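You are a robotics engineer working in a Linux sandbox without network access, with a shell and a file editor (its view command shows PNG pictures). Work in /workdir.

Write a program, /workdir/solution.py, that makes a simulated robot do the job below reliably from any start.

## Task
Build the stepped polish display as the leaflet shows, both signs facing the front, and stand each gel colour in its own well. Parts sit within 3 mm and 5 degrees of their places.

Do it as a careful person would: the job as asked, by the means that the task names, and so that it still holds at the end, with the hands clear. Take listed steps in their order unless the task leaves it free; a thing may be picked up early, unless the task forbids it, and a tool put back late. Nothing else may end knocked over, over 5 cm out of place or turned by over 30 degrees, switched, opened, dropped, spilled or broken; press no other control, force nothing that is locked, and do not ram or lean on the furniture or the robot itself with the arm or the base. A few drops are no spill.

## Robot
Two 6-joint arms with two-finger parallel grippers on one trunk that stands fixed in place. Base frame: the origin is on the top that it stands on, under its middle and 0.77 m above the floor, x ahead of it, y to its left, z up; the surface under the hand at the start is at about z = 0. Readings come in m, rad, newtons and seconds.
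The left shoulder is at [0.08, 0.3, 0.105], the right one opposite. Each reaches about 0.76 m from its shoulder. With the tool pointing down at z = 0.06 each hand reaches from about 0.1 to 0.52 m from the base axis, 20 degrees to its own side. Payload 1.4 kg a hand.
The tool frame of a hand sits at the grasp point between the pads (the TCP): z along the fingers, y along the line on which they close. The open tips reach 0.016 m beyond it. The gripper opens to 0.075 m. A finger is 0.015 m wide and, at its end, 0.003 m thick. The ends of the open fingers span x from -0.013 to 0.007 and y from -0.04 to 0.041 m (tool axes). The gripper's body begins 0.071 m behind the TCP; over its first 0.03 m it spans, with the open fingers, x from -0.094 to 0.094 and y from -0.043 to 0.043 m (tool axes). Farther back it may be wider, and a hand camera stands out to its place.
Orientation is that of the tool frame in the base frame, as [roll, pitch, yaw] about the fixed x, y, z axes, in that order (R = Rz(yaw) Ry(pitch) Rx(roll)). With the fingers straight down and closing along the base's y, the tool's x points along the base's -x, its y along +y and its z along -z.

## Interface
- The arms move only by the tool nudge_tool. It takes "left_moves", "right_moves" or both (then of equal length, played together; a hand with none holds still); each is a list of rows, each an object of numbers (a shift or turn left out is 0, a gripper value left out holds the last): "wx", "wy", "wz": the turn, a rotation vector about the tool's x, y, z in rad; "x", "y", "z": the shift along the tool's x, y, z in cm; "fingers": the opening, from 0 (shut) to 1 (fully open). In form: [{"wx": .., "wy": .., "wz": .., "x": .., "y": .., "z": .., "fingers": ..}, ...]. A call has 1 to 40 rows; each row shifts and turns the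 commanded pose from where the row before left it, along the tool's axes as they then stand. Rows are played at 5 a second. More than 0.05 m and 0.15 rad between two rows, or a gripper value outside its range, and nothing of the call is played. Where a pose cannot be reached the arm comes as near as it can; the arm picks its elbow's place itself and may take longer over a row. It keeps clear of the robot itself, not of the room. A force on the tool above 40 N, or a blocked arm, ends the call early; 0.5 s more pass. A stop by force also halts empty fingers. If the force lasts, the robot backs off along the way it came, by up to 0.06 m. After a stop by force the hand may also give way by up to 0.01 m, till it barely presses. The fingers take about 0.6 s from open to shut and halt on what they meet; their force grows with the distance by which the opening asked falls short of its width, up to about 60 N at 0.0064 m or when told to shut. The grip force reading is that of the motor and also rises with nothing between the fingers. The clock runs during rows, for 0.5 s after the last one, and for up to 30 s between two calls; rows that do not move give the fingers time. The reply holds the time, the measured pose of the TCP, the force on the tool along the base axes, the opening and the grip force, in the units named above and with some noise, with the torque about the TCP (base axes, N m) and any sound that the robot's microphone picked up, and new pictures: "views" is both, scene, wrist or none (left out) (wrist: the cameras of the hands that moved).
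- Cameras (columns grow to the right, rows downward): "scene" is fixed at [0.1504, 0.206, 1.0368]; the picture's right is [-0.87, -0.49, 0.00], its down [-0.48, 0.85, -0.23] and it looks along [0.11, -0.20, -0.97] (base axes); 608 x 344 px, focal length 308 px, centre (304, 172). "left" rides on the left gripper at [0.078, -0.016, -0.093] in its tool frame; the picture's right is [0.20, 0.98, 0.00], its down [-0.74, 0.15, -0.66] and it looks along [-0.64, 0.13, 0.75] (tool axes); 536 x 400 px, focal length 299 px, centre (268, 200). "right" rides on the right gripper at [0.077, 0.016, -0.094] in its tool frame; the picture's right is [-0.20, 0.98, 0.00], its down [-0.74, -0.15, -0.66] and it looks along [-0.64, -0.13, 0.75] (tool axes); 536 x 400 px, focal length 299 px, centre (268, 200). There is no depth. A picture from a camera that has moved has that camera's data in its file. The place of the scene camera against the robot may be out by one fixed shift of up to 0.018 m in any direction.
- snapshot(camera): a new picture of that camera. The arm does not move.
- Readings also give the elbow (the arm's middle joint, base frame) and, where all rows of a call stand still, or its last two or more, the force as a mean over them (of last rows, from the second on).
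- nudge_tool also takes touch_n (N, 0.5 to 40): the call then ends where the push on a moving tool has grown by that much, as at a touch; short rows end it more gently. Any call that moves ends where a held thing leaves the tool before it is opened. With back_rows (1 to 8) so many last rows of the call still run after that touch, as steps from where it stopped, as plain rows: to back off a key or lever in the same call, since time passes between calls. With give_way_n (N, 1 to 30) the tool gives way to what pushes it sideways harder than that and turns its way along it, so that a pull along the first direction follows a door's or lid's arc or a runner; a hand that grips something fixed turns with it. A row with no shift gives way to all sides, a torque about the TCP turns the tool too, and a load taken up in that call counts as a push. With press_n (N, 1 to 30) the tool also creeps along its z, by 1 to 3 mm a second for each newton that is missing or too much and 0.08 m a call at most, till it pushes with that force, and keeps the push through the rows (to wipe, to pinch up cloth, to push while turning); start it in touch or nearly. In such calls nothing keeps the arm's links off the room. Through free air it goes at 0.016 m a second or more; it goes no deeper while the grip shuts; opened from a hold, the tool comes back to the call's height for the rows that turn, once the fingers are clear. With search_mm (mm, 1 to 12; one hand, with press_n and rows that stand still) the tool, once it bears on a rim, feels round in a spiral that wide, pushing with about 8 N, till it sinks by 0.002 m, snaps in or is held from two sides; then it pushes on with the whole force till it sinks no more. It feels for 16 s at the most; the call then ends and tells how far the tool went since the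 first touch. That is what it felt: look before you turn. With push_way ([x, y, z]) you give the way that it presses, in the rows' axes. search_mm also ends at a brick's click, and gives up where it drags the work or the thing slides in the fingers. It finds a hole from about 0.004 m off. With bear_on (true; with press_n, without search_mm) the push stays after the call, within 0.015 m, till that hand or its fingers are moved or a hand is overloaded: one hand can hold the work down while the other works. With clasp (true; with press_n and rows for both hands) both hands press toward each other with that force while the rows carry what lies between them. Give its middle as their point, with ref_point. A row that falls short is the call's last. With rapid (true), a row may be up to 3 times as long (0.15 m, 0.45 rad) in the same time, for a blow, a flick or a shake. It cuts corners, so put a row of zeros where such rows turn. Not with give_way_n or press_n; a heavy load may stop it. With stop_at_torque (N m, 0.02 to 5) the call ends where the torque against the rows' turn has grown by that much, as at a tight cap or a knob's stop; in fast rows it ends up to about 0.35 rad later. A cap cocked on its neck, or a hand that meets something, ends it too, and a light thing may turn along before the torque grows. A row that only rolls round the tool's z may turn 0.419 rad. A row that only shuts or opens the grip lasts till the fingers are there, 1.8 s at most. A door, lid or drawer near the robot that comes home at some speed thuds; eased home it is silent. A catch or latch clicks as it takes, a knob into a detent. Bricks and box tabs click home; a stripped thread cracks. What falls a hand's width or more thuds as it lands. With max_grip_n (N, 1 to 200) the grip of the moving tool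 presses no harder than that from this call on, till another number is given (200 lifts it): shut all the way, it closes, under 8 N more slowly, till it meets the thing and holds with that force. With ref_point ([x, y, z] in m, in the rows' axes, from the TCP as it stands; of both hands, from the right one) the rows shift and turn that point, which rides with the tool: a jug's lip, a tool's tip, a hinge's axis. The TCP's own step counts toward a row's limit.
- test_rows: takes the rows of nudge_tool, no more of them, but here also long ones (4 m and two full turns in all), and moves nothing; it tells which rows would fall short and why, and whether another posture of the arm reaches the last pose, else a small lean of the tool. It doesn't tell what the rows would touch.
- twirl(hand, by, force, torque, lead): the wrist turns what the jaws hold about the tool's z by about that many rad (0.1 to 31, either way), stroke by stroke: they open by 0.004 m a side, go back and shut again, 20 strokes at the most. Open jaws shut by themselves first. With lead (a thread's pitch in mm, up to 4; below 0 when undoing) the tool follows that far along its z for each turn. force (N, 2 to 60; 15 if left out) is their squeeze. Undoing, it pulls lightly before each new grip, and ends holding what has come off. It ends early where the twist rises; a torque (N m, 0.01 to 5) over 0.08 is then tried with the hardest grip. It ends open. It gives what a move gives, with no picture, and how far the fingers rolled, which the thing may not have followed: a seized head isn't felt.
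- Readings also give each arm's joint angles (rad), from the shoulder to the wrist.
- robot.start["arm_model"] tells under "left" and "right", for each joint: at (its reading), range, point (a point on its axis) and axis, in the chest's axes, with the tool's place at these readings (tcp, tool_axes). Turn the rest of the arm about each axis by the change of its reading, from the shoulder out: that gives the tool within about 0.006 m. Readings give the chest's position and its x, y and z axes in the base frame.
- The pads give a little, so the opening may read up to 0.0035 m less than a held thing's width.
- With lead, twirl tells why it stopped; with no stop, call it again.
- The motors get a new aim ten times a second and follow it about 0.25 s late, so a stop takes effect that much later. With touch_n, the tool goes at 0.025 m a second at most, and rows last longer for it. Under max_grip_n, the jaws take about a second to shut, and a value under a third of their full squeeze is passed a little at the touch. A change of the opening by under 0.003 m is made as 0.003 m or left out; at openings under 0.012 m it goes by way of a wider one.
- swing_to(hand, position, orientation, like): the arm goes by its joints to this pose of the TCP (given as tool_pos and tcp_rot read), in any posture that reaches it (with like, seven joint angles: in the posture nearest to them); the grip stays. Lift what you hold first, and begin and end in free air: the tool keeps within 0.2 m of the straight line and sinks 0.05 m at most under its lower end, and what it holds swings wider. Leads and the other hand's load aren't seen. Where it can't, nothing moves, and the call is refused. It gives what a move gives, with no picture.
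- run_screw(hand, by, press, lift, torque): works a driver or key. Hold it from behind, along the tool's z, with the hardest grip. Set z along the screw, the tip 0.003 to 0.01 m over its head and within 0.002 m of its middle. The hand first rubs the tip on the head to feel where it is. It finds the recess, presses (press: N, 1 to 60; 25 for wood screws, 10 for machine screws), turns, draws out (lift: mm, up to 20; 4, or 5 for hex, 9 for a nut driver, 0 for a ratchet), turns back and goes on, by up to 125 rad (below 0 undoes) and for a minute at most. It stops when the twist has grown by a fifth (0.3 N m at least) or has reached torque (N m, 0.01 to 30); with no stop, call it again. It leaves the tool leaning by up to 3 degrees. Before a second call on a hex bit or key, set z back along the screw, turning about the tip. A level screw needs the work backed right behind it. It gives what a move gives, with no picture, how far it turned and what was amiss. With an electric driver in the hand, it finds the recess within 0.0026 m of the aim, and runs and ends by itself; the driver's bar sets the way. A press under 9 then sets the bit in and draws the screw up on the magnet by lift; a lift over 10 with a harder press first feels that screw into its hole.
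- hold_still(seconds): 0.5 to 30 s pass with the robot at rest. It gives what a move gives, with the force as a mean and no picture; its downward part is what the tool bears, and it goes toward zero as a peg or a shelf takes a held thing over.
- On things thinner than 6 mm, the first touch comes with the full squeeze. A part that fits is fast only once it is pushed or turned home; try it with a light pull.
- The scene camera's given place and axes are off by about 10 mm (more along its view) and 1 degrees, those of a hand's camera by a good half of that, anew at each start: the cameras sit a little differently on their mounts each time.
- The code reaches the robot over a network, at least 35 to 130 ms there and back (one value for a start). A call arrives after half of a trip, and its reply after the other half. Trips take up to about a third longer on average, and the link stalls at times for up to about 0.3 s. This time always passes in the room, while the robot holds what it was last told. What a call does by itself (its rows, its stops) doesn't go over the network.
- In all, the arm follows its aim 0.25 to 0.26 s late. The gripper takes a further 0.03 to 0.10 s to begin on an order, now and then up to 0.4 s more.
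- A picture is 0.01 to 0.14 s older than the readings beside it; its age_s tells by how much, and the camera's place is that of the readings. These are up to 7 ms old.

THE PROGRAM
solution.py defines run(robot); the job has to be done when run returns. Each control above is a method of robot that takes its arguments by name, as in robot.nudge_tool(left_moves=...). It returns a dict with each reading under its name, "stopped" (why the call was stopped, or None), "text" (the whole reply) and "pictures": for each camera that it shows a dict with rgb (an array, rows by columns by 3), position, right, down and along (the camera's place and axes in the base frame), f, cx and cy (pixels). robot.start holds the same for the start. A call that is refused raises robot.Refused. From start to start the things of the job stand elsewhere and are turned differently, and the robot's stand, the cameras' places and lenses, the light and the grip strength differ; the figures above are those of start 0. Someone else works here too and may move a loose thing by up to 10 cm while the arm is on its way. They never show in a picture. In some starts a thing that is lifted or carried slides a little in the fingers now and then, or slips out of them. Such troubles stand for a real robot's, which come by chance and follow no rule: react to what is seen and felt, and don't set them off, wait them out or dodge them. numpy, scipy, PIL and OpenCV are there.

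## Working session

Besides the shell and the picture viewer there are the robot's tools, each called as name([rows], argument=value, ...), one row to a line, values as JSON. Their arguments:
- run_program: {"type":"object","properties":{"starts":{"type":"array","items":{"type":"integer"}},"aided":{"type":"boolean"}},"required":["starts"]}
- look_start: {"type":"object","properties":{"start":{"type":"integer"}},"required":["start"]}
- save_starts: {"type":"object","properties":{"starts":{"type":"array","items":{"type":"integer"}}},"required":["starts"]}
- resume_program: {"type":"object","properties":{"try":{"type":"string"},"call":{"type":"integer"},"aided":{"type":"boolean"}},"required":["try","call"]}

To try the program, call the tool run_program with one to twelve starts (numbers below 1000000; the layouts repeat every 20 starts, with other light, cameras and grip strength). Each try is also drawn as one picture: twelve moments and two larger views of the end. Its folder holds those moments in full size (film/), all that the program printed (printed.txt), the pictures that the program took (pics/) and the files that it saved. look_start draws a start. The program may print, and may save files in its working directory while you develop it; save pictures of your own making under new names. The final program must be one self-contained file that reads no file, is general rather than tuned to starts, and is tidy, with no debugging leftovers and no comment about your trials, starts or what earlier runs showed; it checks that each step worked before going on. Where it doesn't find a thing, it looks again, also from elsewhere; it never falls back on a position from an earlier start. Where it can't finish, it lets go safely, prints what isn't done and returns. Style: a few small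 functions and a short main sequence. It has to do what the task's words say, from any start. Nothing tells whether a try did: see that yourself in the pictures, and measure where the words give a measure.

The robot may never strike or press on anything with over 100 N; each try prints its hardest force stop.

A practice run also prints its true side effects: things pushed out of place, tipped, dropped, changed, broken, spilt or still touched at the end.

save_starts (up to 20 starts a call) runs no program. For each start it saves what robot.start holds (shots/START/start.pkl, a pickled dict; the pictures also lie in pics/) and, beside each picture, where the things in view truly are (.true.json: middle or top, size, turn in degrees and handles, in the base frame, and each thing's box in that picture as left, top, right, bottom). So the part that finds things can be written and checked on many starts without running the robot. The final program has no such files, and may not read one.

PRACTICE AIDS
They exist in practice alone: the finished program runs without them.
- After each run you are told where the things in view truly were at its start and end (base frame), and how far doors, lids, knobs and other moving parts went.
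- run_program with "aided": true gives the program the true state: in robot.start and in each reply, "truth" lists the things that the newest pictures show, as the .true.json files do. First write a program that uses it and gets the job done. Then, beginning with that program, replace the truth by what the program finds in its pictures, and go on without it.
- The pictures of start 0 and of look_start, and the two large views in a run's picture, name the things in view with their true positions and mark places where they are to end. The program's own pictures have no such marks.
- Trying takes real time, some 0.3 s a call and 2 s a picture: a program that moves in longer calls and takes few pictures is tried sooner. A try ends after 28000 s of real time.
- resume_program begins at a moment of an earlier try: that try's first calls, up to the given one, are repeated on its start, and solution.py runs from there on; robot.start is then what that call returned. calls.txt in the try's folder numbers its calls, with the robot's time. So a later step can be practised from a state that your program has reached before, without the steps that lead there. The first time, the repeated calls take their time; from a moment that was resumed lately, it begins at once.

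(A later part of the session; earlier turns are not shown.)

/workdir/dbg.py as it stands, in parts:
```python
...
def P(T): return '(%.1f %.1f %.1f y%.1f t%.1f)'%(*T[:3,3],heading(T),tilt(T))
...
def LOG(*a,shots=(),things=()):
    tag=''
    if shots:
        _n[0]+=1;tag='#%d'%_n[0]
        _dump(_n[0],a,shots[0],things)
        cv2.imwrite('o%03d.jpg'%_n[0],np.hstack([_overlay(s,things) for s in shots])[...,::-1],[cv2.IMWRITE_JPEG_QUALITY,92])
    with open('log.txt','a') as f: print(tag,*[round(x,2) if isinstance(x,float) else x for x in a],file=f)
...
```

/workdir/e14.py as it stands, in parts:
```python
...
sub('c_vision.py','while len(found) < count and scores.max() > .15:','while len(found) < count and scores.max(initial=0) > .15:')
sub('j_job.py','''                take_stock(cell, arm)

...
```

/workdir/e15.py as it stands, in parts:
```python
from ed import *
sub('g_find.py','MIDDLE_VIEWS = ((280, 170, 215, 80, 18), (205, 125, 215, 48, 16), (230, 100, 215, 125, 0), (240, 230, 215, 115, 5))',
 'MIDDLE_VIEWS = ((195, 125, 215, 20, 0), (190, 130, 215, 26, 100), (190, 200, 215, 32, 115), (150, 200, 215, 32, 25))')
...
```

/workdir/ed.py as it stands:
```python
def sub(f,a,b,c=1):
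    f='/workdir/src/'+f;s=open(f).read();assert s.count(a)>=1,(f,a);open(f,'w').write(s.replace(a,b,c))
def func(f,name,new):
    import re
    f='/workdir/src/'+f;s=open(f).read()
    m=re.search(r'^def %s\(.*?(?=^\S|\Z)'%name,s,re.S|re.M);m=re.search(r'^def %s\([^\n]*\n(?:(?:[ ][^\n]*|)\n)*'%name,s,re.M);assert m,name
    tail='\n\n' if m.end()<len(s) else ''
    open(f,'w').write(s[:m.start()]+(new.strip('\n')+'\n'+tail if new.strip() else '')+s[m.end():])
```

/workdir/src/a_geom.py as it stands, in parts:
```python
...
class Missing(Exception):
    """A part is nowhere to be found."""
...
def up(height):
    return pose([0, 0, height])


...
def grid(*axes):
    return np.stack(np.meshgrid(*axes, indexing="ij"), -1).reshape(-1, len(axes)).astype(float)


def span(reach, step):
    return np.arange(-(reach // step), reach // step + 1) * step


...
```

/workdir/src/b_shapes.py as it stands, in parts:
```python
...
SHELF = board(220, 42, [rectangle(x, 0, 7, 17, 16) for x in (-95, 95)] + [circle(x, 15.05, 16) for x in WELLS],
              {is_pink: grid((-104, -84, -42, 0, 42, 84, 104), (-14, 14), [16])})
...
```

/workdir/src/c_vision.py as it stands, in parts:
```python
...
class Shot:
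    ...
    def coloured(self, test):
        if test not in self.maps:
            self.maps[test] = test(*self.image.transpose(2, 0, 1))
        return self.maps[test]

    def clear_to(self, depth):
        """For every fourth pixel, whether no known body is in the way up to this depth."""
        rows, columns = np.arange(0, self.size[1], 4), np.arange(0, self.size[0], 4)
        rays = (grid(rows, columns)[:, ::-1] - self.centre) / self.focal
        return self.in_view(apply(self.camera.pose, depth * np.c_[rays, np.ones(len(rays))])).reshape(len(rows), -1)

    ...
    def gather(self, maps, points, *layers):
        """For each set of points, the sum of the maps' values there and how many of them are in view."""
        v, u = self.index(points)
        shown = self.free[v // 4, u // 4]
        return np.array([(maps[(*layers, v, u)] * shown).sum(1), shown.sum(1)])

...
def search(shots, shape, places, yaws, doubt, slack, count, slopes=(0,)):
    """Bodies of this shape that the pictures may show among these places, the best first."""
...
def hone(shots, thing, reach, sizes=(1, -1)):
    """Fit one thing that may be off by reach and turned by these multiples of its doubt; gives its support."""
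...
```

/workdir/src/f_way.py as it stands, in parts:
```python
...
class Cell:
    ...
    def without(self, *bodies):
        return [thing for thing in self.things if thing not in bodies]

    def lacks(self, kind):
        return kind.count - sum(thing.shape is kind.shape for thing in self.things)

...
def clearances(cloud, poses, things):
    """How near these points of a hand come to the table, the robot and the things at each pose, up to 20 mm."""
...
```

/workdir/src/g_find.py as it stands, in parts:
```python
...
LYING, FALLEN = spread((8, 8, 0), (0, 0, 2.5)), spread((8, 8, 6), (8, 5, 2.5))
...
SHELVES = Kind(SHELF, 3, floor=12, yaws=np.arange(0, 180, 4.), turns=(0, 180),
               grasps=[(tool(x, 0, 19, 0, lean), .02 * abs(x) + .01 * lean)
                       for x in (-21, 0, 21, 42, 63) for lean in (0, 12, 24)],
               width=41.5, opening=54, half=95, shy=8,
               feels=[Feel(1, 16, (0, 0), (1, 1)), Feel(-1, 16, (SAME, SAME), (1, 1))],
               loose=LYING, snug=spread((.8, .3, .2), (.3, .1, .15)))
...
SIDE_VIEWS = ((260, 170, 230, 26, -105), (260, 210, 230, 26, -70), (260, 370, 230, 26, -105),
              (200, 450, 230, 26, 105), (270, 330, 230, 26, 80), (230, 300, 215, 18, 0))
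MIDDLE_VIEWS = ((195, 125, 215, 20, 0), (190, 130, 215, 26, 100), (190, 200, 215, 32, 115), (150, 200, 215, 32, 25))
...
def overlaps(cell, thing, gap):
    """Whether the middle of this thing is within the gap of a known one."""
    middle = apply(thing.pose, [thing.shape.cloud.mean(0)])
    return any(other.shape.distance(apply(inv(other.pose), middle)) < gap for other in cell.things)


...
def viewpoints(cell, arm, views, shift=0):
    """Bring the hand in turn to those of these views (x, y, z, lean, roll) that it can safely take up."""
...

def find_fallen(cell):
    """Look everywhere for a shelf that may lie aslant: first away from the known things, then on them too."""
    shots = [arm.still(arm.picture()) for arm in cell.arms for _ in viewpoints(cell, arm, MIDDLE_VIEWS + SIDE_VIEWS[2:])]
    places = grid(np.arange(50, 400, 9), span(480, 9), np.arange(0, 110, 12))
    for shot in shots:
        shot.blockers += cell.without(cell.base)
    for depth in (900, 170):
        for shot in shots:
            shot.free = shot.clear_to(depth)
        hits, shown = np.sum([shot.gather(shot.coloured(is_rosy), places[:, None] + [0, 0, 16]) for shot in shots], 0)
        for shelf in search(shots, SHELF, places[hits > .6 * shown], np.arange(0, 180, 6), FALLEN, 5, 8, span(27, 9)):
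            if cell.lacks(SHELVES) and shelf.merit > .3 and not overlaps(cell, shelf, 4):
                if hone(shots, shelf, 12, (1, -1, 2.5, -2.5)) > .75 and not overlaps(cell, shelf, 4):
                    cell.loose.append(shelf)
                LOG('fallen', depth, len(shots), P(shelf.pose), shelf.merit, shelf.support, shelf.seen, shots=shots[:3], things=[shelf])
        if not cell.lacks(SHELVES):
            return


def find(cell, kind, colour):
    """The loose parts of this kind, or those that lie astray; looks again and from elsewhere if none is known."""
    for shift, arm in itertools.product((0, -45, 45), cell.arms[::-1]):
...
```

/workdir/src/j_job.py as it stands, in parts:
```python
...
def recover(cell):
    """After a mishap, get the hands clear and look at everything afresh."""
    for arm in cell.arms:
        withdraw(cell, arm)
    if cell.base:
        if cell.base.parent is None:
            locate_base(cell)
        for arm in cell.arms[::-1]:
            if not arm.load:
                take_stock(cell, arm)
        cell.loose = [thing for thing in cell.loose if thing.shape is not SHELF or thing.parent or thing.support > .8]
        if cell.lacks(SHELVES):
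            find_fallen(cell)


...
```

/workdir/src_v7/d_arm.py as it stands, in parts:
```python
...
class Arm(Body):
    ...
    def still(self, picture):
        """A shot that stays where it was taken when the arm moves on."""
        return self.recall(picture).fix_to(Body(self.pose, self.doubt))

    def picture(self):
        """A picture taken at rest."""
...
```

```bash
cd /workdir; for s in 6 7 8 9; do echo "== $s"; grep -E "=====|DROP|TRUTH|FAILED|TROUBLE|fallen|CRASH|locate|astray" runs/048_start$s/log.txt | cut -c1-190 | uniq | head -36; done
```

```text
== 6
 ===== left side panel
 ===== right side panel
 ===== front shelf
 DROP (235.0 82.9 198.3 y-67.4 t17.7)
 FAILED complete dropped
#26 locate (255.7 33.5 0.0 y-90.4 t0.0) 0.9 261 0.64
#27 locate (255.5 36.2 0.0 y89.5 t0.0) 0.58 292 0.34
#28 locate (255.9 37.0 0.0 y-90.8 t0.0) 0.75 263 0.61
#29 locate (248.2 37.5 0.0 y90.0 t0.0) 0.36 283 0.29
#30 locate (256.1 34.2 0.0 y-90.2 t0.0) 0.71 211 0.81
#33 fallen 900 16 (182.4 74.6 13.9 y126.5 t0.2) 0.53 0.65 3122
#34 fallen 900 16 (182.2 74.7 14.0 y126.5 t0.2) 0.43 0.65 3125
#35 fallen 900 16 (182.1 74.8 14.0 y126.4 t0.3) 0.38 0.65 3125
#36 fallen 170 16 (182.0 74.9 13.9 y126.4 t0.3) 0.54 0.65 3123
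#37 fallen 170 16 (182.0 74.9 13.8 y126.4 t0.3) 0.43 0.65 3126
#38 fallen 170 16 (182.0 75.0 13.8 y126.4 t0.2) 0.42 0.65 3085
 TRUTH [([0.181, 0.075, 0.024], 126.0, [0.016, 0.032]), ([0.249, 0.347, 0.02], -87.0, [0.012, 0.028]), ([0.322, 0.349, 0.02], -86.0, [0.012, 0.028])]
 ===== front shelf
 FAILED complete it did not go in
#58 locate (255.0 33.4 0.0 y-90.4 t0.0) 0.77 365 0.88
#60 fallen 900 8 (240.3 498.2 63.8 y100.8 t16.9) 0.59 0.72 823
#61 fallen 900 8 (202.3 432.1 106.6 y105.5 t16.3) 0.59 0.77 611
 TRUTH [([0.181, 0.075, 0.024], 126.0, [0.016, 0.032]), ([0.232, 0.298, 0.186], 170.0, [0.142, 0.229]), ([0.322, 0.349, 0.02], -86.0, [0.012, 0.028])]
 ===== front shelf
 FAILED complete it did not go in
#76 locate (256.1 33.0 0.0 y-90.3 t0.0) 0.78 362 0.88
#78 fallen 900 8 (219.3 518.6 47.5 y121.7 t16.7) 0.62 0.78 1101
 TRUTH [([0.181, 0.075, 0.024], 126.0, [0.016, 0.032]), ([0.232, 0.298, 0.186], 170.0, [0.147, 0.226]), ([0.322, 0.349, 0.02], -86.0, [0.012, 0.028])]
 ===== front shelf
 FAILED complete it did not go in
#95 locate (255.8 33.4 0.0 y-90.3 t0.0) 0.78 363 0.87
#97 fallen 900 8 (182.1 427.3 92.1 y96.7 t16.8) 0.68 0.87 567
 TRUTH [([0.181, 0.075, 0.024], 126.0, [0.016, 0.032]), ([0.233, 0.296, 0.18], 169.0, [0.143, 0.217]), ([0.322, 0.349, 0.02], -86.0, [0.012, 0.028])]
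 ===== front shelf
 FAILED complete it did not go in
#119 locate (256.0 32.4 0.0 y-90.3 t0.0) 0.78 356 0.88
== 7
 ===== left side panel
#20 astray (261.3 90.4 6.3 y-89.9 t2.9) 0.77 1119
 FAILED complete the left side panel does not sit in its place
#21 locate (252.3 -4.1 0.0 y-89.9 t0.0) 0.99 491 0.99
 TRUTH [([0.176, 0.285, 0.02], -87.0, [0.012, 0.028]), ([0.249, 0.286, 0.02], -89.0, [0.012, 0.028]), ([0.322, 0.286, 0.02], -87.0, [0.012, 0.028])]
 ===== left side panel
 ===== right side panel
#43 astray (262.5 -98.4 6.6 y-89.9 t3.4) 0.64 1095
 FAILED complete the right side panel does not sit in its place
#44 locate (252.6 -4.3 0.0 y-90.0 t0.0) 0.97 340 0.95
 TRUTH [([0.176, 0.285, 0.02], -87.0, [0.012, 0.028]), ([0.249, 0.286, 0.02], -89.0, [0.012, 0.028]), ([0.322, 0.286, 0.02], -87.0, [0.012, 0.028])]
 ===== right side panel
 ===== front shelf
 DROP (201.4 5.7 92.9 y-89.8 t0.2)
 FAILED complete dropped
#59 locate (252.6 -4.3 0.0 y-90.0 t0.0) 0.87 339 0.91
#62 fallen 900 16 (176.7 25.9 13.2 y113.9 t0.1) 0.86 0.97 3511
 TRUTH [([0.176, 0.026, 0.024], -66.0, [0.016, 0.032]), ([0.249, 0.286, 0.02], -89.0, [0.012, 0.028]), ([0.322, 0.286, 0.02], -87.0, [0.012, 0.028])]
 ===== front shelf
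 FAILED complete no grasp fits
#63 locate (252.2 -4.2 0.0 y-90.0 t0.0) 0.97 301 0.93
#66 fallen 900 16 (176.8 26.0 13.3 y113.9 t0.0) 0.86 0.97 3514
 TRUTH [([0.176, 0.026, 0.024], -66.0, [0.016, 0.032]), ([0.249, 0.286, 0.02], -89.0, [0.012, 0.028]), ([0.322, 0.286, 0.02], -87.0, [0.012, 0.028])]
 ===== front shelf
 FAILED complete no grasp fits
#67 locate (252.4 -4.3 0.0 y-90.0 t0.0) 0.97 301 0.94
#70 fallen 900 16 (176.7 26.0 13.4 y113.9 t0.1) 0.86 0.97 3522
 TRUTH [([0.176, 0.026, 0.024], -66.0, [0.016, 0.032]), ([0.249, 0.286, 0.02], -89.0, [0.012, 0.028]), ([0.322, 0.286, 0.02], -87.0, [0.012, 0.028])]
 ===== front shelf
 FAILED complete no grasp fits
#71 locate (252.5 -4.4 0.0 y-90.0 t0.0) 0.96 300 0.94
#74 fallen 900 16 (176.8 26.0 13.3 y113.9 t0.0) 0.87 0.97 3518
 TRUTH [([0.176, 0.026, 0.024], -66.0, [0.016, 0.032]), ([0.249, 0.286, 0.02], -89.0, [0.012, 0.028]), ([0.322, 0.286, 0.02], -87.0, [0.012, 0.028])]
 ===== front shelf
 FAILED complete no grasp fits
#75 locate (252.3 -4.3 0.0 y-90.0 t0.0) 0.96 303 0.94
== 8
 ===== left side panel
#16 astray (253.2 122.1 6.4 y-88.9 t2.7) 0.89 1050
 FAILED complete the left side panel does not sit in its place
#17 locate (245.2 26.0 0.0 y-89.0 t0.0) 0.96 403 0.96
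 TRUTH [([0.23, 0.357, 0.02], -93.0, [0.012, 0.028]), ([0.302, 0.349, 0.02], -95.0, [0.012, 0.028]), ([0.375, 0.341, 0.02], -94.0, [0.012, 0.028])]
 ===== left side panel
 ===== right side panel
 ===== front shelf
 DROP (137.5 127.8 212.5 y-88.4 t29.6)
 FAILED complete dropped
#41 locate (245.2 26.4 0.0 y-89.1 t0.0) 0.96 238 0.93
#44 fallen 900 15 (267.4 424.7 74.3 y120.8 t17.1) 0.41 0.57 2149
#45 fallen 900 15 (306.8 353.1 97.4 y109.6 t17.1) 0.35 0.52 2066
#46 fallen 900 15 (261.3 439.2 70.9 y116.1 t17.1) 0.34 0.6 2088
#47 fallen 900 15 (249.3 380.3 118.7 y93.0 t14.6) 0.32 0.5 1762
#48 fallen 900 15 (252.8 456.1 97.6 y92.3 t14.7) 0.32 0.49 1788
#49 fallen 900 15 (295.6 387.6 86.9 y100.2 t17.1) 0.32 0.54 1962
#50 fallen 900 15 (249.8 417.7 111.2 y93.6 t14.4) 0.3 0.49 1831
#51 fallen 170 15 (306.7 352.2 99.8 y93.8 t16.9) 0.33 0.52 1877
#52 fallen 170 15 (309.0 352.3 99.4 y95.1 t17.0) 0.32 0.53 1869
#53 fallen 170 15 (283.9 350.8 100.2 y59.3 t16.8) 0.32 0.54 1983
#54 fallen 170 15 (251.0 362.0 98.2 y101.9 t16.8) 0.31 0.52 1882
#55 fallen 170 15 (252.9 387.9 92.8 y94.7 t16.6) 0.31 0.54 1994
 TRUTH []
 ===== front shelf
 ===== middle shelf
 DROP (186.8 142.2 225.7 y-69.4 t25.5)
 FAILED complete dropped
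#93 locate (245.6 26.7 0.0 y-89.1 t0.0) 0.89 228 0.89
#96 fallen 900 15 (175.6 164.2 32.1 y104.9 t17.1) 0.66 0.87 2078
#97 fallen 900 15 (96.8 104.1 -2.1 y78.4 t0.5) 0.43 0.65 2297
#98 fallen 900 15 (96.8 104.1 -1.9 y78.4 t0.5) 0.39 0.65 2442
#99 fallen 900 15 (96.8 104.1 -1.8 y78.4 t0.5) 0.37 0.64 2408
#100 fallen 900 15 (210.0 382.0 120.2 y90.9 t14.4) 0.34 0.61 1751
#101 fallen 900 15 (96.6 104.1 -2.0 y78.5 t0.5) 0.34 0.65 2458
#102 fallen 170 15 (96.6 104.1 -1.9 y78.5 t0.5) 0.48 0.65 2434
== 9
 ===== left side panel
 ===== right side panel
#24 astray (262.1 -65.1 7.4 y-90.2 t3.1) 0.66 1108
 FAILED complete the right side panel does not sit in its place
#25 locate (254.1 30.2 0.0 y-89.8 t0.0) 0.98 259 0.98
 TRUTH [([0.235, 0.342, 0.02], -93.0, [0.012, 0.028]), ([0.317, 0.309, 0.02], 89.0, [0.012, 0.028]), ([0.38, 0.326, 0.02], -93.0, [0.012, 0.028])]
 ===== right side panel
 ===== front shelf
 DROP (168.4 149.5 195.6 y-64.5 t26.0)
 FAILED complete dropped
#40 locate (253.7 29.5 0.0 y-89.7 t0.0) 0.97 256 0.73
#41 locate (254.2 28.9 0.0 y-89.9 t0.0) 0.99 256 0.93
#44 fallen 900 16 (133.7 146.1 2.9 y73.8 t4.5) 0.32 0.47 2104
#45 fallen 170 16 (136.5 146.1 5.4 y73.8 t24.6) 0.34 0.68 2101
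 TRUTH [([0.133, 0.147, 0.016], 74.0, [0.0, 0.032]), ([0.317, 0.309, 0.02], 89.0, [0.012, 0.028]), ([0.38, 0.326, 0.02], -93.0, [0.012, 0.028])]
 ===== front shelf
 ===== middle shelf
 DROP (264.0 171.6 191.0 y-14.9 t17.0)
 FAILED complete dropped
#61 locate (254.7 30.6 0.0 y-89.9 t0.0) 0.99 243 0.97
#64 fallen 900 16 (284.1 185.3 -1.7 y174.3 t0.1) 0.71 0.92 1726
#65 fallen 900 16 (117.4 150.4 -2.5 y82.4 t0.7) 0.49 0.67 2162
#66 fallen 900 16 (117.4 151.3 -2.2 y82.5 t0.7) 0.43 0.66 2124
#67 fallen 900 16 (117.8 151.0 -2.3 y82.4 t0.6) 0.41 0.67 2118
#68 fallen 900 16 (117.2 151.1 -2.8 y82.5 t0.7) 0.41 0.68 2194
#69 fallen 900 16 (117.2 151.1 -2.7 y82.5 t0.8) 0.35 0.67 2220
#70 fallen 900 16 (117.7 150.8 -1.9 y82.4 t0.7) 0.33 0.67 2076
#71 fallen 900 16 (119.7 150.9 -1.3 y82.2 t0.6) 0.31 0.67 2055
 TRUTH [([0.117, 0.151, 0.008], 82.0, [0.0, 0.016]), ([0.206, 0.03, 0.034], -90.0, [0.026, 0.042]), ([0.284, 0.186, 0.008], 174.0, [0.0, 0.016])]
 ===== middle shelf
 FAILED complete no grasp fits
#72 locate (254.4 30.6 0.0 y-89.9 t0.0) 0.99 246 0.97
#75 fallen 900 16 (284.1 185.1 -1.6 y174.2 t0.1) 0.72 0.93 1754
#76 fallen 900 16 (117.5 150.4 -2.3 y82.4 t0.6) 0.48 0.67 2176
#77 fallen 900 16 (118.0 150.7 -2.2 y82.3 t0.6) 0.41 0.67 2121
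#78 fallen 900 16 (117.4 150.6 -2.5 y82.4 t0.7) 0.39 0.67 2271
```

```bash
cd /workdir && cat > e16.py <<'E'
from ed import *
func('g_find.py','find_fallen','''def find_fallen(cell):
    """Look everywhere for a shelf that may lie aslant: first away from the known things, then on them too."""
    views, yaws = MIDDLE_VIEWS + SIDE_VIEWS[2:], np.arange(0, 180, 6)
    shots = [arm.still(arm.picture()) for arm in cell.arms for _ in viewpoints(cell, arm, views)]
    places = grid(np.arange(50, 400, 9), span(420, 9), np.arange(0, 110, 12))
    for shot in shots:
        shot.blockers += cell.without(cell.base)
    for depth in (900, 170):
        for shot in shots:
            shot.free = shot.clear_to(depth)
        hits, shown = np.sum([shot.gather(shot.coloured(is_rosy), places[:, None] + [0, 0, 16]) for shot in shots], 0)
        for shelf in search(shots, SHELF, places[hits > .6 * shown], yaws, FALLEN, 5, 8, span(27, 9)):
            if shelf.merit > .3 and hone(shots, shelf, 12, (1, -1, 2.5, -2.5)) > .78 and not overlaps(cell, shelf, 4):
                sunk = min(0, *clearances(SHELF.cloud, [shelf.pose], [cell.base]))
                shelf.local = up(-sunk) @ shelf.local
                cell.loose.append(shelf)
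            LOG('fallen', depth, len(shots), P(shelf.pose), shelf.merit, shelf.support, shelf.seen, shots=shots[:3], things=[shelf])
            if not cell.lacks(SHELVES):
                return
    raise Missing("a shelf was not found right side up")
''')
sub('j_job.py','thing.parent or thing.support > .8]','thing.parent or thing.support > .7]')
E
python3 e16.py && ./build.sh empty.py
```

```text
(no output)
```

run_program(starts=[40,41,42,43,44,45,46,47,48,49])

```text
start 40: the program ran to its end; ended at 998 s after 841 calls; force stops 0; side effects: none; picture: runs/049_start40/film.png
truly, at the start (base frame, m): display base middle [0.286, 0.003, 0.008], turned 167.0 degrees; header sign middle [0.321, -0.511, 0.029], turned 179.0 degrees; price sign middle [0.436, 0.292, 0.022], turned -86.0 degrees; bottle shelf middle [0.231, 0.281, 0.02], turned -85.0 degrees; bottle shelf middle [0.304, 0.283, 0.02], turned -87.0 degrees; bottle shelf middle [0.378, 0.285, 0.02], turned -85.0 degrees; side panel middle [0.33, -0.461, 0.087], turned -91.0 degrees; side panel middle [0.33, -0.411, 0.087], turned -91.0 degrees; pink gel polish middle [0.354, -0.264, 0.04], turned -90.0 degrees; red gel polish middle [0.238, -0.322, 0.04], turned -90.0 degrees; orange gel polish middle [0.412, -0.206, 0.04], turned -90.0 degrees; yellow gel polish middle [0.296, -0.264, 0.04], turned -90.0 degrees; green gel polish middle [0.412, -0.322, 0.04], turned -90.0 degrees; teal gel polish middle [0.238, -0.206, 0.04], turned -90.0 degrees; blue gel polish middle [0.296, -0.322, 0.04], turned -90.0 degrees; purple gel polish middle [0.396, -0.252, 0.04], turned 88.0 degrees
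truly, at the end (base frame, m): display base middle [0.25, -0.003, 0.008], turned -91.0 degrees; header sign middle [0.328, -0.004, 0.166], turned -91.0 degrees; price sign middle [0.163, -0.002, 0.024], turned -91.0 degrees; bottle shelf middle [0.201, -0.002, 0.034], turned -91.0 degrees; bottle shelf middle [0.248, -0.003, 0.059], turned -91.0 degrees; bottle shelf middle [0.293, -0.003, 0.084], turned -91.0 degrees; side panel middle [0.257, -0.098, 0.088], turned -91.0 degrees; side panel middle [0.259, 0.092, 0.088], turned -91.0 degrees; pink gel polish middle [0.202, 0.061, 0.066], turned -76.0 degrees; red gel polish middle [0.201, 0.018, 0.066], turned -46.0 degrees; orange gel polish middle [0.201, -0.023, 0.066], turned -106.0 degrees; yellow gel polish middle [0.2, -0.064, 0.066], turned -91.0 degrees; green gel polish middle [0.248, 0.061, 0.091], turned -91.0 degrees; teal gel polish middle [0.248, 0.019, 0.091], turned -106.0 degrees; blue gel polish middle [0.248, -0.023, 0.091], turned -91.0 degrees; purple gel polish middle [0.246, -0.065, 0.091], turned 72.0 degrees
The display is finished.

start 41: the program ran to its end; ended at 898 s after 631 calls; force stops 0; side effects: none; picture: runs/049_start41/film.png
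truly, at the start (base frame, m): display base middle [0.22, -0.035, 0.008], turned 84.0 degrees; header sign middle [0.239, -0.575, 0.029], turned -165.0 degrees; price sign middle [0.38, 0.257, 0.022], turned -89.0 degrees; bottle shelf middle [0.175, 0.255, 0.02], turned -88.0 degrees; bottle shelf middle [0.248, 0.253, 0.02], turned -90.0 degrees; bottle shelf middle [0.321, 0.252, 0.02], turned -88.0 degrees; side panel middle [0.233, -0.524, 0.087], turned -75.0 degrees; side panel middle [0.22, -0.476, 0.087], turned -75.0 degrees; pink gel polish middle [0.307, -0.307, 0.04], turned -88.0 degrees; red gel polish middle [0.193, -0.37, 0.04], turned -88.0 degrees; orange gel polish middle [0.363, -0.247, 0.04], turned -88.0 degrees; yellow gel polish middle [0.249, -0.31, 0.04], turned -88.0 degrees; green gel polish middle [0.36, -0.375, 0.04], turned -15.0 degrees; teal gel polish middle [0.189, -0.254, 0.04], turned -88.0 degrees; blue gel polish middle [0.251, -0.368, 0.04], turned -88.0 degrees; purple gel polish middle [0.365, -0.305, 0.04], turned -88.0 degrees
truly, at the end (base frame, m): display base middle [0.254, -0.039, 0.008], turned -90.0 degrees; header sign middle [0.239, -0.575, 0.029], turned -165.0 degrees; price sign middle [0.38, 0.257, 0.022], turned -89.0 degrees; bottle shelf middle [0.175, 0.255, 0.02], turned -88.0 degrees; bottle shelf middle [0.248, 0.253, 0.02], turned -90.0 degrees; bottle shelf middle [0.321, 0.252, 0.02], turned -88.0 degrees; side panel middle [0.233, -0.524, 0.087], turned -75.0 degrees; side panel middle [0.22, -0.477, 0.087], turned -75.0 degrees; pink gel polish middle [0.307, -0.307, 0.04], turned -88.0 degrees; red gel polish middle [0.193, -0.37, 0.04], turned -88.0 degrees; orange gel polish middle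 [0.363, -0.247, 0.04], turned -88.0 degrees; yellow gel polish middle [0.249, -0.31, 0.04], turned -88.0 degrees; green gel polish middle [0.36, -0.375, 0.04], turned -15.0 degrees; teal gel polish middle [0.189, -0.254, 0.04], turned -88.0 degrees; blue gel polish middle [0.251, -0.368, 0.04], turned -88.0 degrees; purple gel polish middle [0.365, -0.305, 0.04], turned -88.0 degrees
Stopped, because it did not go in. Not done: left side panel, right side panel, front shelf, middle shelf, back shelf, header sign, price sign, white, grey, brown, black, green, teal, blue, purple, pink, red, orange, yellow

start 42: the program ran to its end; ended at 782 s after 431 calls; force stops 0; side effects: none; picture: runs/049_start42/film.png
truly, at the start (base frame, m): display base middle [0.289, 0.034, 0.008], turned -88.0 degrees; header sign middle [0.237, -0.473, 0.029], turned 179.0 degrees; price sign middle [0.379, 0.34, 0.022], turned -94.0 degrees; bottle shelf middle [0.175, 0.358, 0.02], turned -93.0 degrees; bottle shelf middle [0.248, 0.35, 0.02], turned -95.0 degrees; bottle shelf middle [0.32, 0.341, 0.02], turned -94.0 degrees; side panel middle [0.245, -0.423, 0.087], turned -91.0 degrees; side panel middle [0.246, -0.373, 0.087], turned -91.0 degrees; pink gel polish middle [0.304, -0.214, 0.04], turned -90.0 degrees; red gel polish middle [0.188, -0.272, 0.04], turned -90.0 degrees; orange gel polish middle [0.377, -0.16, 0.04], turned 147.0 degrees; yellow gel polish middle [0.246, -0.214, 0.04], turned -90.0 degrees; green gel polish middle [0.362, -0.272, 0.04], turned -90.0 degrees; teal gel polish middle [0.188, -0.156, 0.04], turned -90.0 degrees; blue gel polish middle [0.246, -0.272, 0.04], turned -90.0 degrees; purple gel polish middle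 [0.362, -0.214, 0.04], turned -90.0 degrees
truly, at the end (base frame, m): display base middle [0.254, 0.034, 0.008], turned -90.0 degrees; header sign middle [0.236, -0.473, 0.029], turned 179.0 degrees; price sign middle [0.379, 0.34, 0.022], turned -94.0 degrees; bottle shelf middle [0.175, 0.358, 0.02], turned -93.0 degrees; bottle shelf middle [0.248, 0.35, 0.02], turned -95.0 degrees; bottle shelf middle [0.32, 0.341, 0.02], turned -94.0 degrees; side panel middle [0.263, 0.128, 0.089], turned -90.0 degrees; side panel middle [0.246, -0.373, 0.087], turned -91.0 degrees; pink gel polish middle [0.304, -0.214, 0.04], turned -90.0 degrees; red gel polish middle [0.188, -0.272, 0.04], turned -90.0 degrees; orange gel polish middle [0.377, -0.16, 0.04], turned 147.0 degrees; yellow gel polish middle [0.246, -0.214, 0.04], turned -90.0 degrees; green gel polish middle [0.362, -0.272, 0.04], turned -90.0 degrees; teal gel polish middle [0.188, -0.156, 0.04], turned -90.0 degrees; blue gel polish middle [0.246, -0.272, 0.04], turned -90.0 degrees; purple gel polish middle [0.362, -0.214, 0.04], turned -90.0 degrees
Stopped, because no grasp fits. Not done: right side panel, front shelf, middle shelf, back shelf, header sign, price sign, white, grey, brown, black, green, teal, blue, purple, pink, red, orange, yellow

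start 43: the program ran to its end; ended at 963 s after 868 calls; force stops 0; side effects: none; picture: runs/049_start43/film.png
truly, at the start (base frame, m): display base middle [0.302, -0.006, 0.008], turned -4.0 degrees; header sign middle [0.308, -0.518, 0.029], turned -173.0 degrees; price sign middle [0.43, 0.25, 0.022], turned -89.0 degrees; bottle shelf middle [0.225, 0.25, 0.02], turned -88.0 degrees; bottle shelf middle [0.298, 0.248, 0.02], turned -90.0 degrees; bottle shelf middle [0.371, 0.246, 0.02], turned -89.0 degrees; side panel middle [0.31, -0.468, 0.087], turned -83.0 degrees; side panel middle [0.304, -0.418, 0.087], turned -83.0 degrees; pink gel polish middle [0.354, -0.264, 0.04], turned -90.0 degrees; red gel polish middle [0.238, -0.322, 0.04], turned -90.0 degrees; orange gel polish middle [0.412, -0.206, 0.04], turned -90.0 degrees; yellow gel polish middle [0.296, -0.264, 0.04], turned -90.0 degrees; green gel polish middle [0.412, -0.322, 0.04], turned -90.0 degrees; teal gel polish middle [0.238, -0.206, 0.04], turned -90.0 degrees; blue gel polish middle [0.296, -0.322, 0.04], turned -90.0 degrees; purple gel polish middle [0.412, -0.264, 0.04], turned -90.0 degrees
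truly, at the end (base frame, m): display base middle [0.256, -0.022, 0.008], turned -90.0 degrees; header sign middle [0.333, -0.022, 0.166], turned -90.0 degrees; price sign middle [0.169, -0.023, 0.024], turned -90.0 degrees; bottle shelf middle [0.207, -0.022, 0.034], turned -90.0 degrees; bottle shelf middle [0.253, -0.022, 0.059], turned -90.0 degrees; bottle shelf middle [0.299, -0.022, 0.084], turned -90.0 degrees; side panel middle [0.264, -0.117, 0.088], turned -90.0 degrees; side panel middle [0.264, 0.073, 0.088], turned -90.0 degrees; pink gel polish middle [0.208, 0.041, 0.066], turned -75.0 degrees; red gel polish middle [0.208, -0.001, 0.066], turned -45.0 degrees; orange gel polish middle [0.208, -0.043, 0.066], turned -104.0 degrees; yellow gel polish middle [0.208, -0.085, 0.066], turned -89.0 degrees; green gel polish middle [0.253, 0.041, 0.091], turned -90.0 degrees; teal gel polish middle [0.253, 0.0, 0.091], turned -105.0 degrees; blue gel polish middle [0.252, -0.042, 0.091], turned -90.0 degrees; purple gel polish middle [0.252, -0.084, 0.091], turned -90.0 degrees
The display is finished.

start 44: the program ran to its end; ended at 1169 s after 917 calls; force stops 0; side effects: none; picture: runs/049_start44/film.png
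truly, at the start (base frame, m): display base middle [0.252, -0.009, 0.008], turned -162.0 degrees; header sign middle [0.335, -0.5, 0.029], turned 179.0 degrees; price sign middle [0.43, 0.291, 0.022], turned -88.0 degrees; bottle shelf middle [0.225, 0.287, 0.02], turned -87.0 degrees; bottle shelf middle [0.298, 0.286, 0.02], turned -89.0 degrees; bottle shelf middle [0.365, 0.349, 0.02], turned -89.0 degrees; side panel middle [0.344, -0.45, 0.087], turned -91.0 degrees; side panel middle [0.345, -0.4, 0.087], turned -91.0 degrees; pink gel polish middle [0.354, -0.264, 0.04], turned -90.0 degrees; red gel polish middle [0.238, -0.322, 0.04], turned -90.0 degrees; orange gel polish middle [0.412, -0.206, 0.04], turned -90.0 degrees; yellow gel polish middle [0.296, -0.264, 0.04], turned -90.0 degrees; green gel polish middle [0.412, -0.322, 0.04], turned -90.0 degrees; teal gel polish middle [0.25, -0.198, 0.04], turned 158.0 degrees; blue gel polish middle [0.296, -0.322, 0.04], turned -90.0 degrees; purple gel polish middle [0.412, -0.264, 0.04], turned -90.0 degrees
truly, at the end (base frame, m): display base middle [0.251, -0.002, 0.008], turned -90.0 degrees; header sign middle [0.329, -0.001, 0.166], turned -90.0 degrees; price sign middle [0.164, -0.001, 0.024], turned 90.0 degrees; bottle shelf middle [0.203, -0.001, 0.034], turned -90.0 degrees; bottle shelf middle [0.249, -0.002, 0.059], turned -90.0 degrees; bottle shelf middle [0.295, -0.001, 0.084], turned 90.0 degrees; side panel middle [0.26, -0.096, 0.088], turned -90.0 degrees; side panel middle [0.26, 0.094, 0.088], turned -90.0 degrees; pink gel polish middle [0.203, 0.062, 0.066], turned -75.0 degrees; red gel polish middle [0.204, 0.02, 0.066], turned -45.0 degrees; orange gel polish middle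 [0.204, -0.022, 0.066], turned -91.0 degrees; yellow gel polish middle [0.204, -0.065, 0.066], turned -90.0 degrees; green gel polish middle [0.249, 0.06, 0.091], turned -90.0 degrees; teal gel polish middle [0.248, 0.019, 0.091], turned 128.0 degrees; blue gel polish middle [0.248, -0.023, 0.091], turned -91.0 degrees; purple gel polish middle [0.248, -0.066, 0.091], turned -90.0 degrees
The display is finished.

start 45: the program ran to its end; ended at 1054 s after 901 calls; force stops 0; side effects: none; picture: runs/049_start45/film.png
truly, at the start (base frame, m): display base middle [0.358, 0.002, 0.008], turned -93.0 degrees; header sign middle [0.31, -0.511, 0.029], turned 179.0 degrees; price sign middle [0.435, 0.281, 0.022], turned -90.0 degrees; bottle shelf middle [0.222, 0.32, 0.02], turned 97.0 degrees; bottle shelf middle [0.303, 0.281, 0.02], turned -91.0 degrees; bottle shelf middle [0.376, 0.278, 0.02], turned -90.0 degrees; side panel middle [0.319, -0.461, 0.087], turned -91.0 degrees; side panel middle [0.321, -0.411, 0.087], turned -91.0 degrees; pink gel polish middle [0.354, -0.264, 0.04], turned -90.0 degrees; red gel polish middle [0.238, -0.322, 0.04], turned -90.0 degrees; orange gel polish middle [0.412, -0.206, 0.04], turned -90.0 degrees; yellow gel polish middle [0.296, -0.264, 0.04], turned -90.0 degrees; green gel polish middle [0.412, -0.322, 0.04], turned -90.0 degrees; teal gel polish middle [0.238, -0.206, 0.04], turned -90.0 degrees; blue gel polish middle [0.296, -0.322, 0.04], turned -90.0 degrees; purple gel polish middle [0.412, -0.264, 0.04], turned -90.0 degrees
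truly, at the end (base frame, m): display base middle [0.255, -0.009, 0.008], turned -89.0 degrees; header sign middle [0.332, -0.009, 0.166], turned -89.0 degrees; price sign middle [0.167, -0.01, 0.024], turned -90.0 degrees; bottle shelf middle [0.206, -0.01, 0.034], turned -89.0 degrees; bottle shelf middle [0.252, -0.009, 0.059], turned -89.0 degrees; bottle shelf middle [0.298, -0.009, 0.084], turned -90.0 degrees; side panel middle [0.264, -0.104, 0.088], turned -89.0 degrees; side panel middle [0.262, 0.086, 0.088], turned -89.0 degrees; pink gel polish middle [0.206, 0.052, 0.066], turned -75.0 degrees; red gel polish middle [0.206, 0.011, 0.066], turned -60.0 degrees; orange gel polish middle [0.206, -0.032, 0.066], turned -104.0 degrees; yellow gel polish middle [0.207, -0.073, 0.066], turned -105.0 degrees; green gel polish middle [0.251, 0.054, 0.091], turned -90.0 degrees; teal gel polish middle [0.251, 0.011, 0.091], turned -105.0 degrees; blue gel polish middle [0.253, -0.031, 0.091], turned -90.0 degrees; purple gel polish middle [0.254, -0.073, 0.091], turned -90.0 degrees
The display is finished.

start 46: the program ran to its end; ended at 707 s after 438 calls; force stops 0; side effects: none; picture: runs/049_start46/film.png
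truly, at the start (base frame, m): display base middle [0.219, 0.047, 0.008], turned -70.0 degrees; header sign middle [0.268, -0.481, 0.029], turned -166.0 degrees; price sign middle [0.381, 0.356, 0.022], turned -86.0 degrees; bottle shelf middle [0.176, 0.345, 0.02], turned -85.0 degrees; bottle shelf middle [0.249, 0.347, 0.02], turned -87.0 degrees; bottle shelf middle [0.322, 0.349, 0.02], turned -86.0 degrees; side panel middle [0.264, -0.43, 0.087], turned -76.0 degrees; side panel middle [0.252, -0.382, 0.087], turned -76.0 degrees; pink gel polish middle [0.304, -0.214, 0.04], turned -90.0 degrees; red gel polish middle [0.188, -0.272, 0.04], turned -90.0 degrees; orange gel polish middle [0.362, -0.156, 0.04], turned -90.0 degrees; yellow gel polish middle [0.246, -0.214, 0.04], turned -90.0 degrees; green gel polish middle [0.354, -0.27, 0.04], turned -86.0 degrees; teal gel polish middle [0.188, -0.156, 0.04], turned -90.0 degrees; blue gel polish middle [0.246, -0.272, 0.04], turned -90.0 degrees; purple gel polish middle [0.347, -0.207, 0.04], turned 171.0 degrees
truly, at the end (base frame, m): display base middle [0.255, 0.04, 0.008], turned -92.0 degrees; header sign middle [0.268, -0.481, 0.029], turned -166.0 degrees; price sign middle [0.381, 0.356, 0.022], turned -86.0 degrees; bottle shelf middle [0.176, 0.345, 0.02], turned -85.0 degrees; bottle shelf middle [0.249, 0.347, 0.02], turned -87.0 degrees; bottle shelf middle [0.322, 0.349, 0.02], turned -86.0 degrees; side panel middle [0.238, -0.365, 0.052], turned -69.0 degrees; side panel middle [0.267, 0.142, 0.088], turned -92.0 degrees; pink gel polish middle [0.304, -0.214, 0.04], turned -90.0 degrees; red gel polish middle [0.188, -0.272, 0.04], turned -90.0 degrees; orange gel polish middle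 [0.362, -0.156, 0.04], turned -90.0 degrees; yellow gel polish middle [0.246, -0.214, 0.04], turned -90.0 degrees; green gel polish middle [0.354, -0.27, 0.04], turned -86.0 degrees; teal gel polish middle [0.188, -0.156, 0.04], turned -90.0 degrees; blue gel polish middle [0.246, -0.272, 0.04], turned -90.0 degrees; purple gel polish middle [0.347, -0.207, 0.04], turned 171.0 degrees
Stopped, because its place is out of reach. Not done: left side panel, right side panel, front shelf, middle shelf, back shelf, header sign, price sign, white, grey, brown, black, green, teal, blue, purple, pink, red, orange, yellow

start 47: the program ran to its end; ended at 1145 s after 937 calls; force stops 0; side effects: none; picture: runs/049_start47/film.png
truly, at the start (base frame, m): display base middle [0.31, -0.004, 0.008], turned 94.0 degrees; header sign middle [0.274, -0.51, 0.029], turned 180.0 degrees; price sign middle [0.381, 0.291, 0.022], turned -88.0 degrees; bottle shelf middle [0.176, 0.285, 0.02], turned -87.0 degrees; bottle shelf middle [0.249, 0.286, 0.02], turned -89.0 degrees; bottle shelf middle [0.322, 0.286, 0.02], turned -87.0 degrees; side panel middle [0.282, -0.46, 0.087], turned -90.0 degrees; side panel middle [0.282, -0.41, 0.087], turned -90.0 degrees; pink gel polish middle [0.308, -0.26, 0.04], turned -89.0 degrees; red gel polish middle [0.193, -0.32, 0.04], turned -89.0 degrees; orange gel polish middle [0.365, -0.201, 0.04], turned -89.0 degrees; yellow gel polish middle [0.25, -0.261, 0.04], turned -89.0 degrees; green gel polish middle [0.367, -0.317, 0.04], turned -89.0 degrees; blue gel polish middle [0.251, -0.319, 0.04], turned -89.0 degrees; purple gel polish middle [0.366, -0.259, 0.04], turned -89.0 degrees; white gel polish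 middle [0.249, -0.203, 0.04], turned -89.0 degrees
truly, at the end (base frame, m): display base middle [0.251, -0.001, 0.008], turned -90.0 degrees; header sign middle [0.328, -0.001, 0.166], turned -90.0 degrees; price sign middle [0.164, -0.001, 0.024], turned -89.0 degrees; bottle shelf middle [0.201, -0.001, 0.034], turned -90.0 degrees; bottle shelf middle [0.247, -0.001, 0.059], turned -90.0 degrees; bottle shelf middle [0.293, -0.001, 0.084], turned -90.0 degrees; side panel middle [0.259, -0.096, 0.088], turned -90.0 degrees; side panel middle [0.258, 0.094, 0.088], turned -90.0 degrees; pink gel polish middle [0.201, 0.061, 0.066], turned -89.0 degrees; red gel polish middle [0.2, 0.02, 0.066], turned -43.0 degrees; orange gel polish middle [0.201, -0.022, 0.066], turned -103.0 degrees; yellow gel polish middle [0.202, -0.064, 0.066], turned -59.0 degrees; green gel polish middle [0.246, 0.061, 0.091], turned -89.0 degrees; teal gel polish middle [0.247, 0.021, 0.091], turned -104.0 degrees; blue gel polish middle [0.246, -0.021, 0.091], turned -59.0 degrees; purple gel polish middle [0.248, -0.064, 0.091], turned -103.0 degrees
The display is finished.

start 48: the program ran to its end; ended at 1177 s after 965 calls; force stops 0; side effects: none; picture: runs/049_start48/film.png
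truly, at the start (base frame, m): display base middle [0.3, 0.067, 0.008], turned -1.0 degrees; header sign middle [0.347, -0.464, 0.029], turned -178.0 degrees; price sign middle [0.434, 0.339, 0.022], turned -94.0 degrees; bottle shelf middle [0.23, 0.357, 0.02], turned -93.0 degrees; bottle shelf middle [0.302, 0.349, 0.02], turned -95.0 degrees; bottle shelf middle [0.375, 0.341, 0.02], turned -94.0 degrees; side panel middle [0.353, -0.414, 0.087], turned -88.0 degrees; side panel middle [0.351, -0.374, 0.086], turned -88.0 degrees; pink gel polish middle [0.365, -0.211, 0.04], turned -90.0 degrees; red gel polish middle [0.249, -0.269, 0.04], turned -90.0 degrees; orange gel polish middle [0.422, -0.153, 0.04], turned -90.0 degrees; yellow gel polish middle [0.307, -0.224, 0.04], turned 107.0 degrees; green gel polish middle [0.423, -0.269, 0.04], turned -90.0 degrees; teal gel polish middle [0.248, -0.153, 0.04], turned -90.0 degrees; blue gel polish middle [0.307, -0.269, 0.04], turned -90.0 degrees; purple gel polish middle [0.422, -0.211, 0.04], turned -90.0 degrees
truly, at the end (base frame, m): display base middle [0.248, 0.031, 0.008], turned -89.0 degrees; header sign middle [0.325, 0.034, 0.166], turned -88.0 degrees; price sign middle [0.161, 0.029, 0.024], turned -89.0 degrees; bottle shelf middle [0.2, 0.03, 0.034], turned 91.0 degrees; bottle shelf middle [0.245, 0.031, 0.059], turned 92.0 degrees; bottle shelf middle [0.291, 0.033, 0.084], turned 91.0 degrees; side panel middle [0.254, 0.127, 0.088], turned -88.0 degrees; side panel middle [0.259, -0.063, 0.088], turned -88.0 degrees; pink gel polish middle [0.199, 0.094, 0.066], turned -88.0 degrees; red gel polish middle [0.198, 0.05, 0.066], turned -59.0 degrees; orange gel polish middle [0.199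, 0.009, 0.066], turned -103.0 degrees; yellow gel polish middle [0.201, -0.032, 0.066], turned 94.0 degrees; green gel polish middle [0.243, 0.095, 0.091], turned -89.0 degrees; teal gel polish middle [0.243, 0.053, 0.091], turned -133.0 degrees; blue gel polish middle [0.245, 0.011, 0.091], turned -88.0 degrees; purple gel polish middle [0.247, -0.031, 0.091], turned -103.0 degrees
The display is finished.

start 49: the program ran to its end; ended at 939 s after 806 calls; force stops 0; side effects: none; picture: runs/049_start49/film.png
truly, at the start (base frame, m): display base middle [0.333, 0.062, 0.008], turned 5.0 degrees; header sign middle [0.281, -0.471, 0.029], turned -170.0 degrees; price sign middle [0.439, 0.325, 0.022], turned -94.0 degrees; bottle shelf middle [0.235, 0.342, 0.02], turned -93.0 degrees; bottle shelf middle [0.317, 0.309, 0.02], turned 89.0 degrees; bottle shelf middle [0.38, 0.326, 0.02], turned -93.0 degrees; side panel middle [0.281, -0.42, 0.087], turned -80.0 degrees; side panel middle [0.273, -0.371, 0.087], turned -80.0 degrees; pink gel polish middle [0.354, -0.214, 0.04], turned -90.0 degrees; red gel polish middle [0.238, -0.272, 0.04], turned -90.0 degrees; orange gel polish middle [0.412, -0.156, 0.04], turned -90.0 degrees; yellow gel polish middle [0.296, -0.214, 0.04], turned -90.0 degrees; green gel polish middle [0.412, -0.272, 0.04], turned -90.0 degrees; teal gel polish middle [0.225, -0.153, 0.04], turned -152.0 degrees; blue gel polish middle [0.296, -0.272, 0.04], turned -90.0 degrees; purple gel polish middle [0.428, -0.224, 0.04], turned 80.0 degrees
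truly, at the end (base frame, m): display base middle [0.254, 0.034, 0.008], turned -90.0 degrees; header sign middle [0.331, 0.034, 0.166], turned -90.0 degrees; price sign middle [0.167, 0.033, 0.024], turned -90.0 degrees; bottle shelf middle [0.204, 0.033, 0.034], turned 91.0 degrees; bottle shelf middle [0.251, 0.034, 0.059], turned -90.0 degrees; bottle shelf middle [0.296, 0.034, 0.084], turned 90.0 degrees; side panel middle [0.263, -0.061, 0.088], turned -90.0 degrees; side panel middle [0.261, 0.129, 0.088], turned -90.0 degrees; pink gel polish middle [0.204, 0.096, 0.066], turned -90.0 degrees; red gel polish middle [0.204, 0.055, 0.066], turned -75.0 degrees; orange gel polish middle [0.205, 0.012, 0.066], turned -90.0 degrees; yellow gel polish middle [0.205, -0.031, 0.066], turned -105.0 degrees; green gel polish middle [0.251, 0.096, 0.091], turned -75.0 degrees; teal gel polish middle [0.25, 0.055, 0.091], turned 163.0 degrees; blue gel polish middle [0.25, 0.013, 0.091], turned -90.0 degrees; purple gel polish middle [0.252, -0.03, 0.091], turned 66.0 degrees
The display is finished.
```

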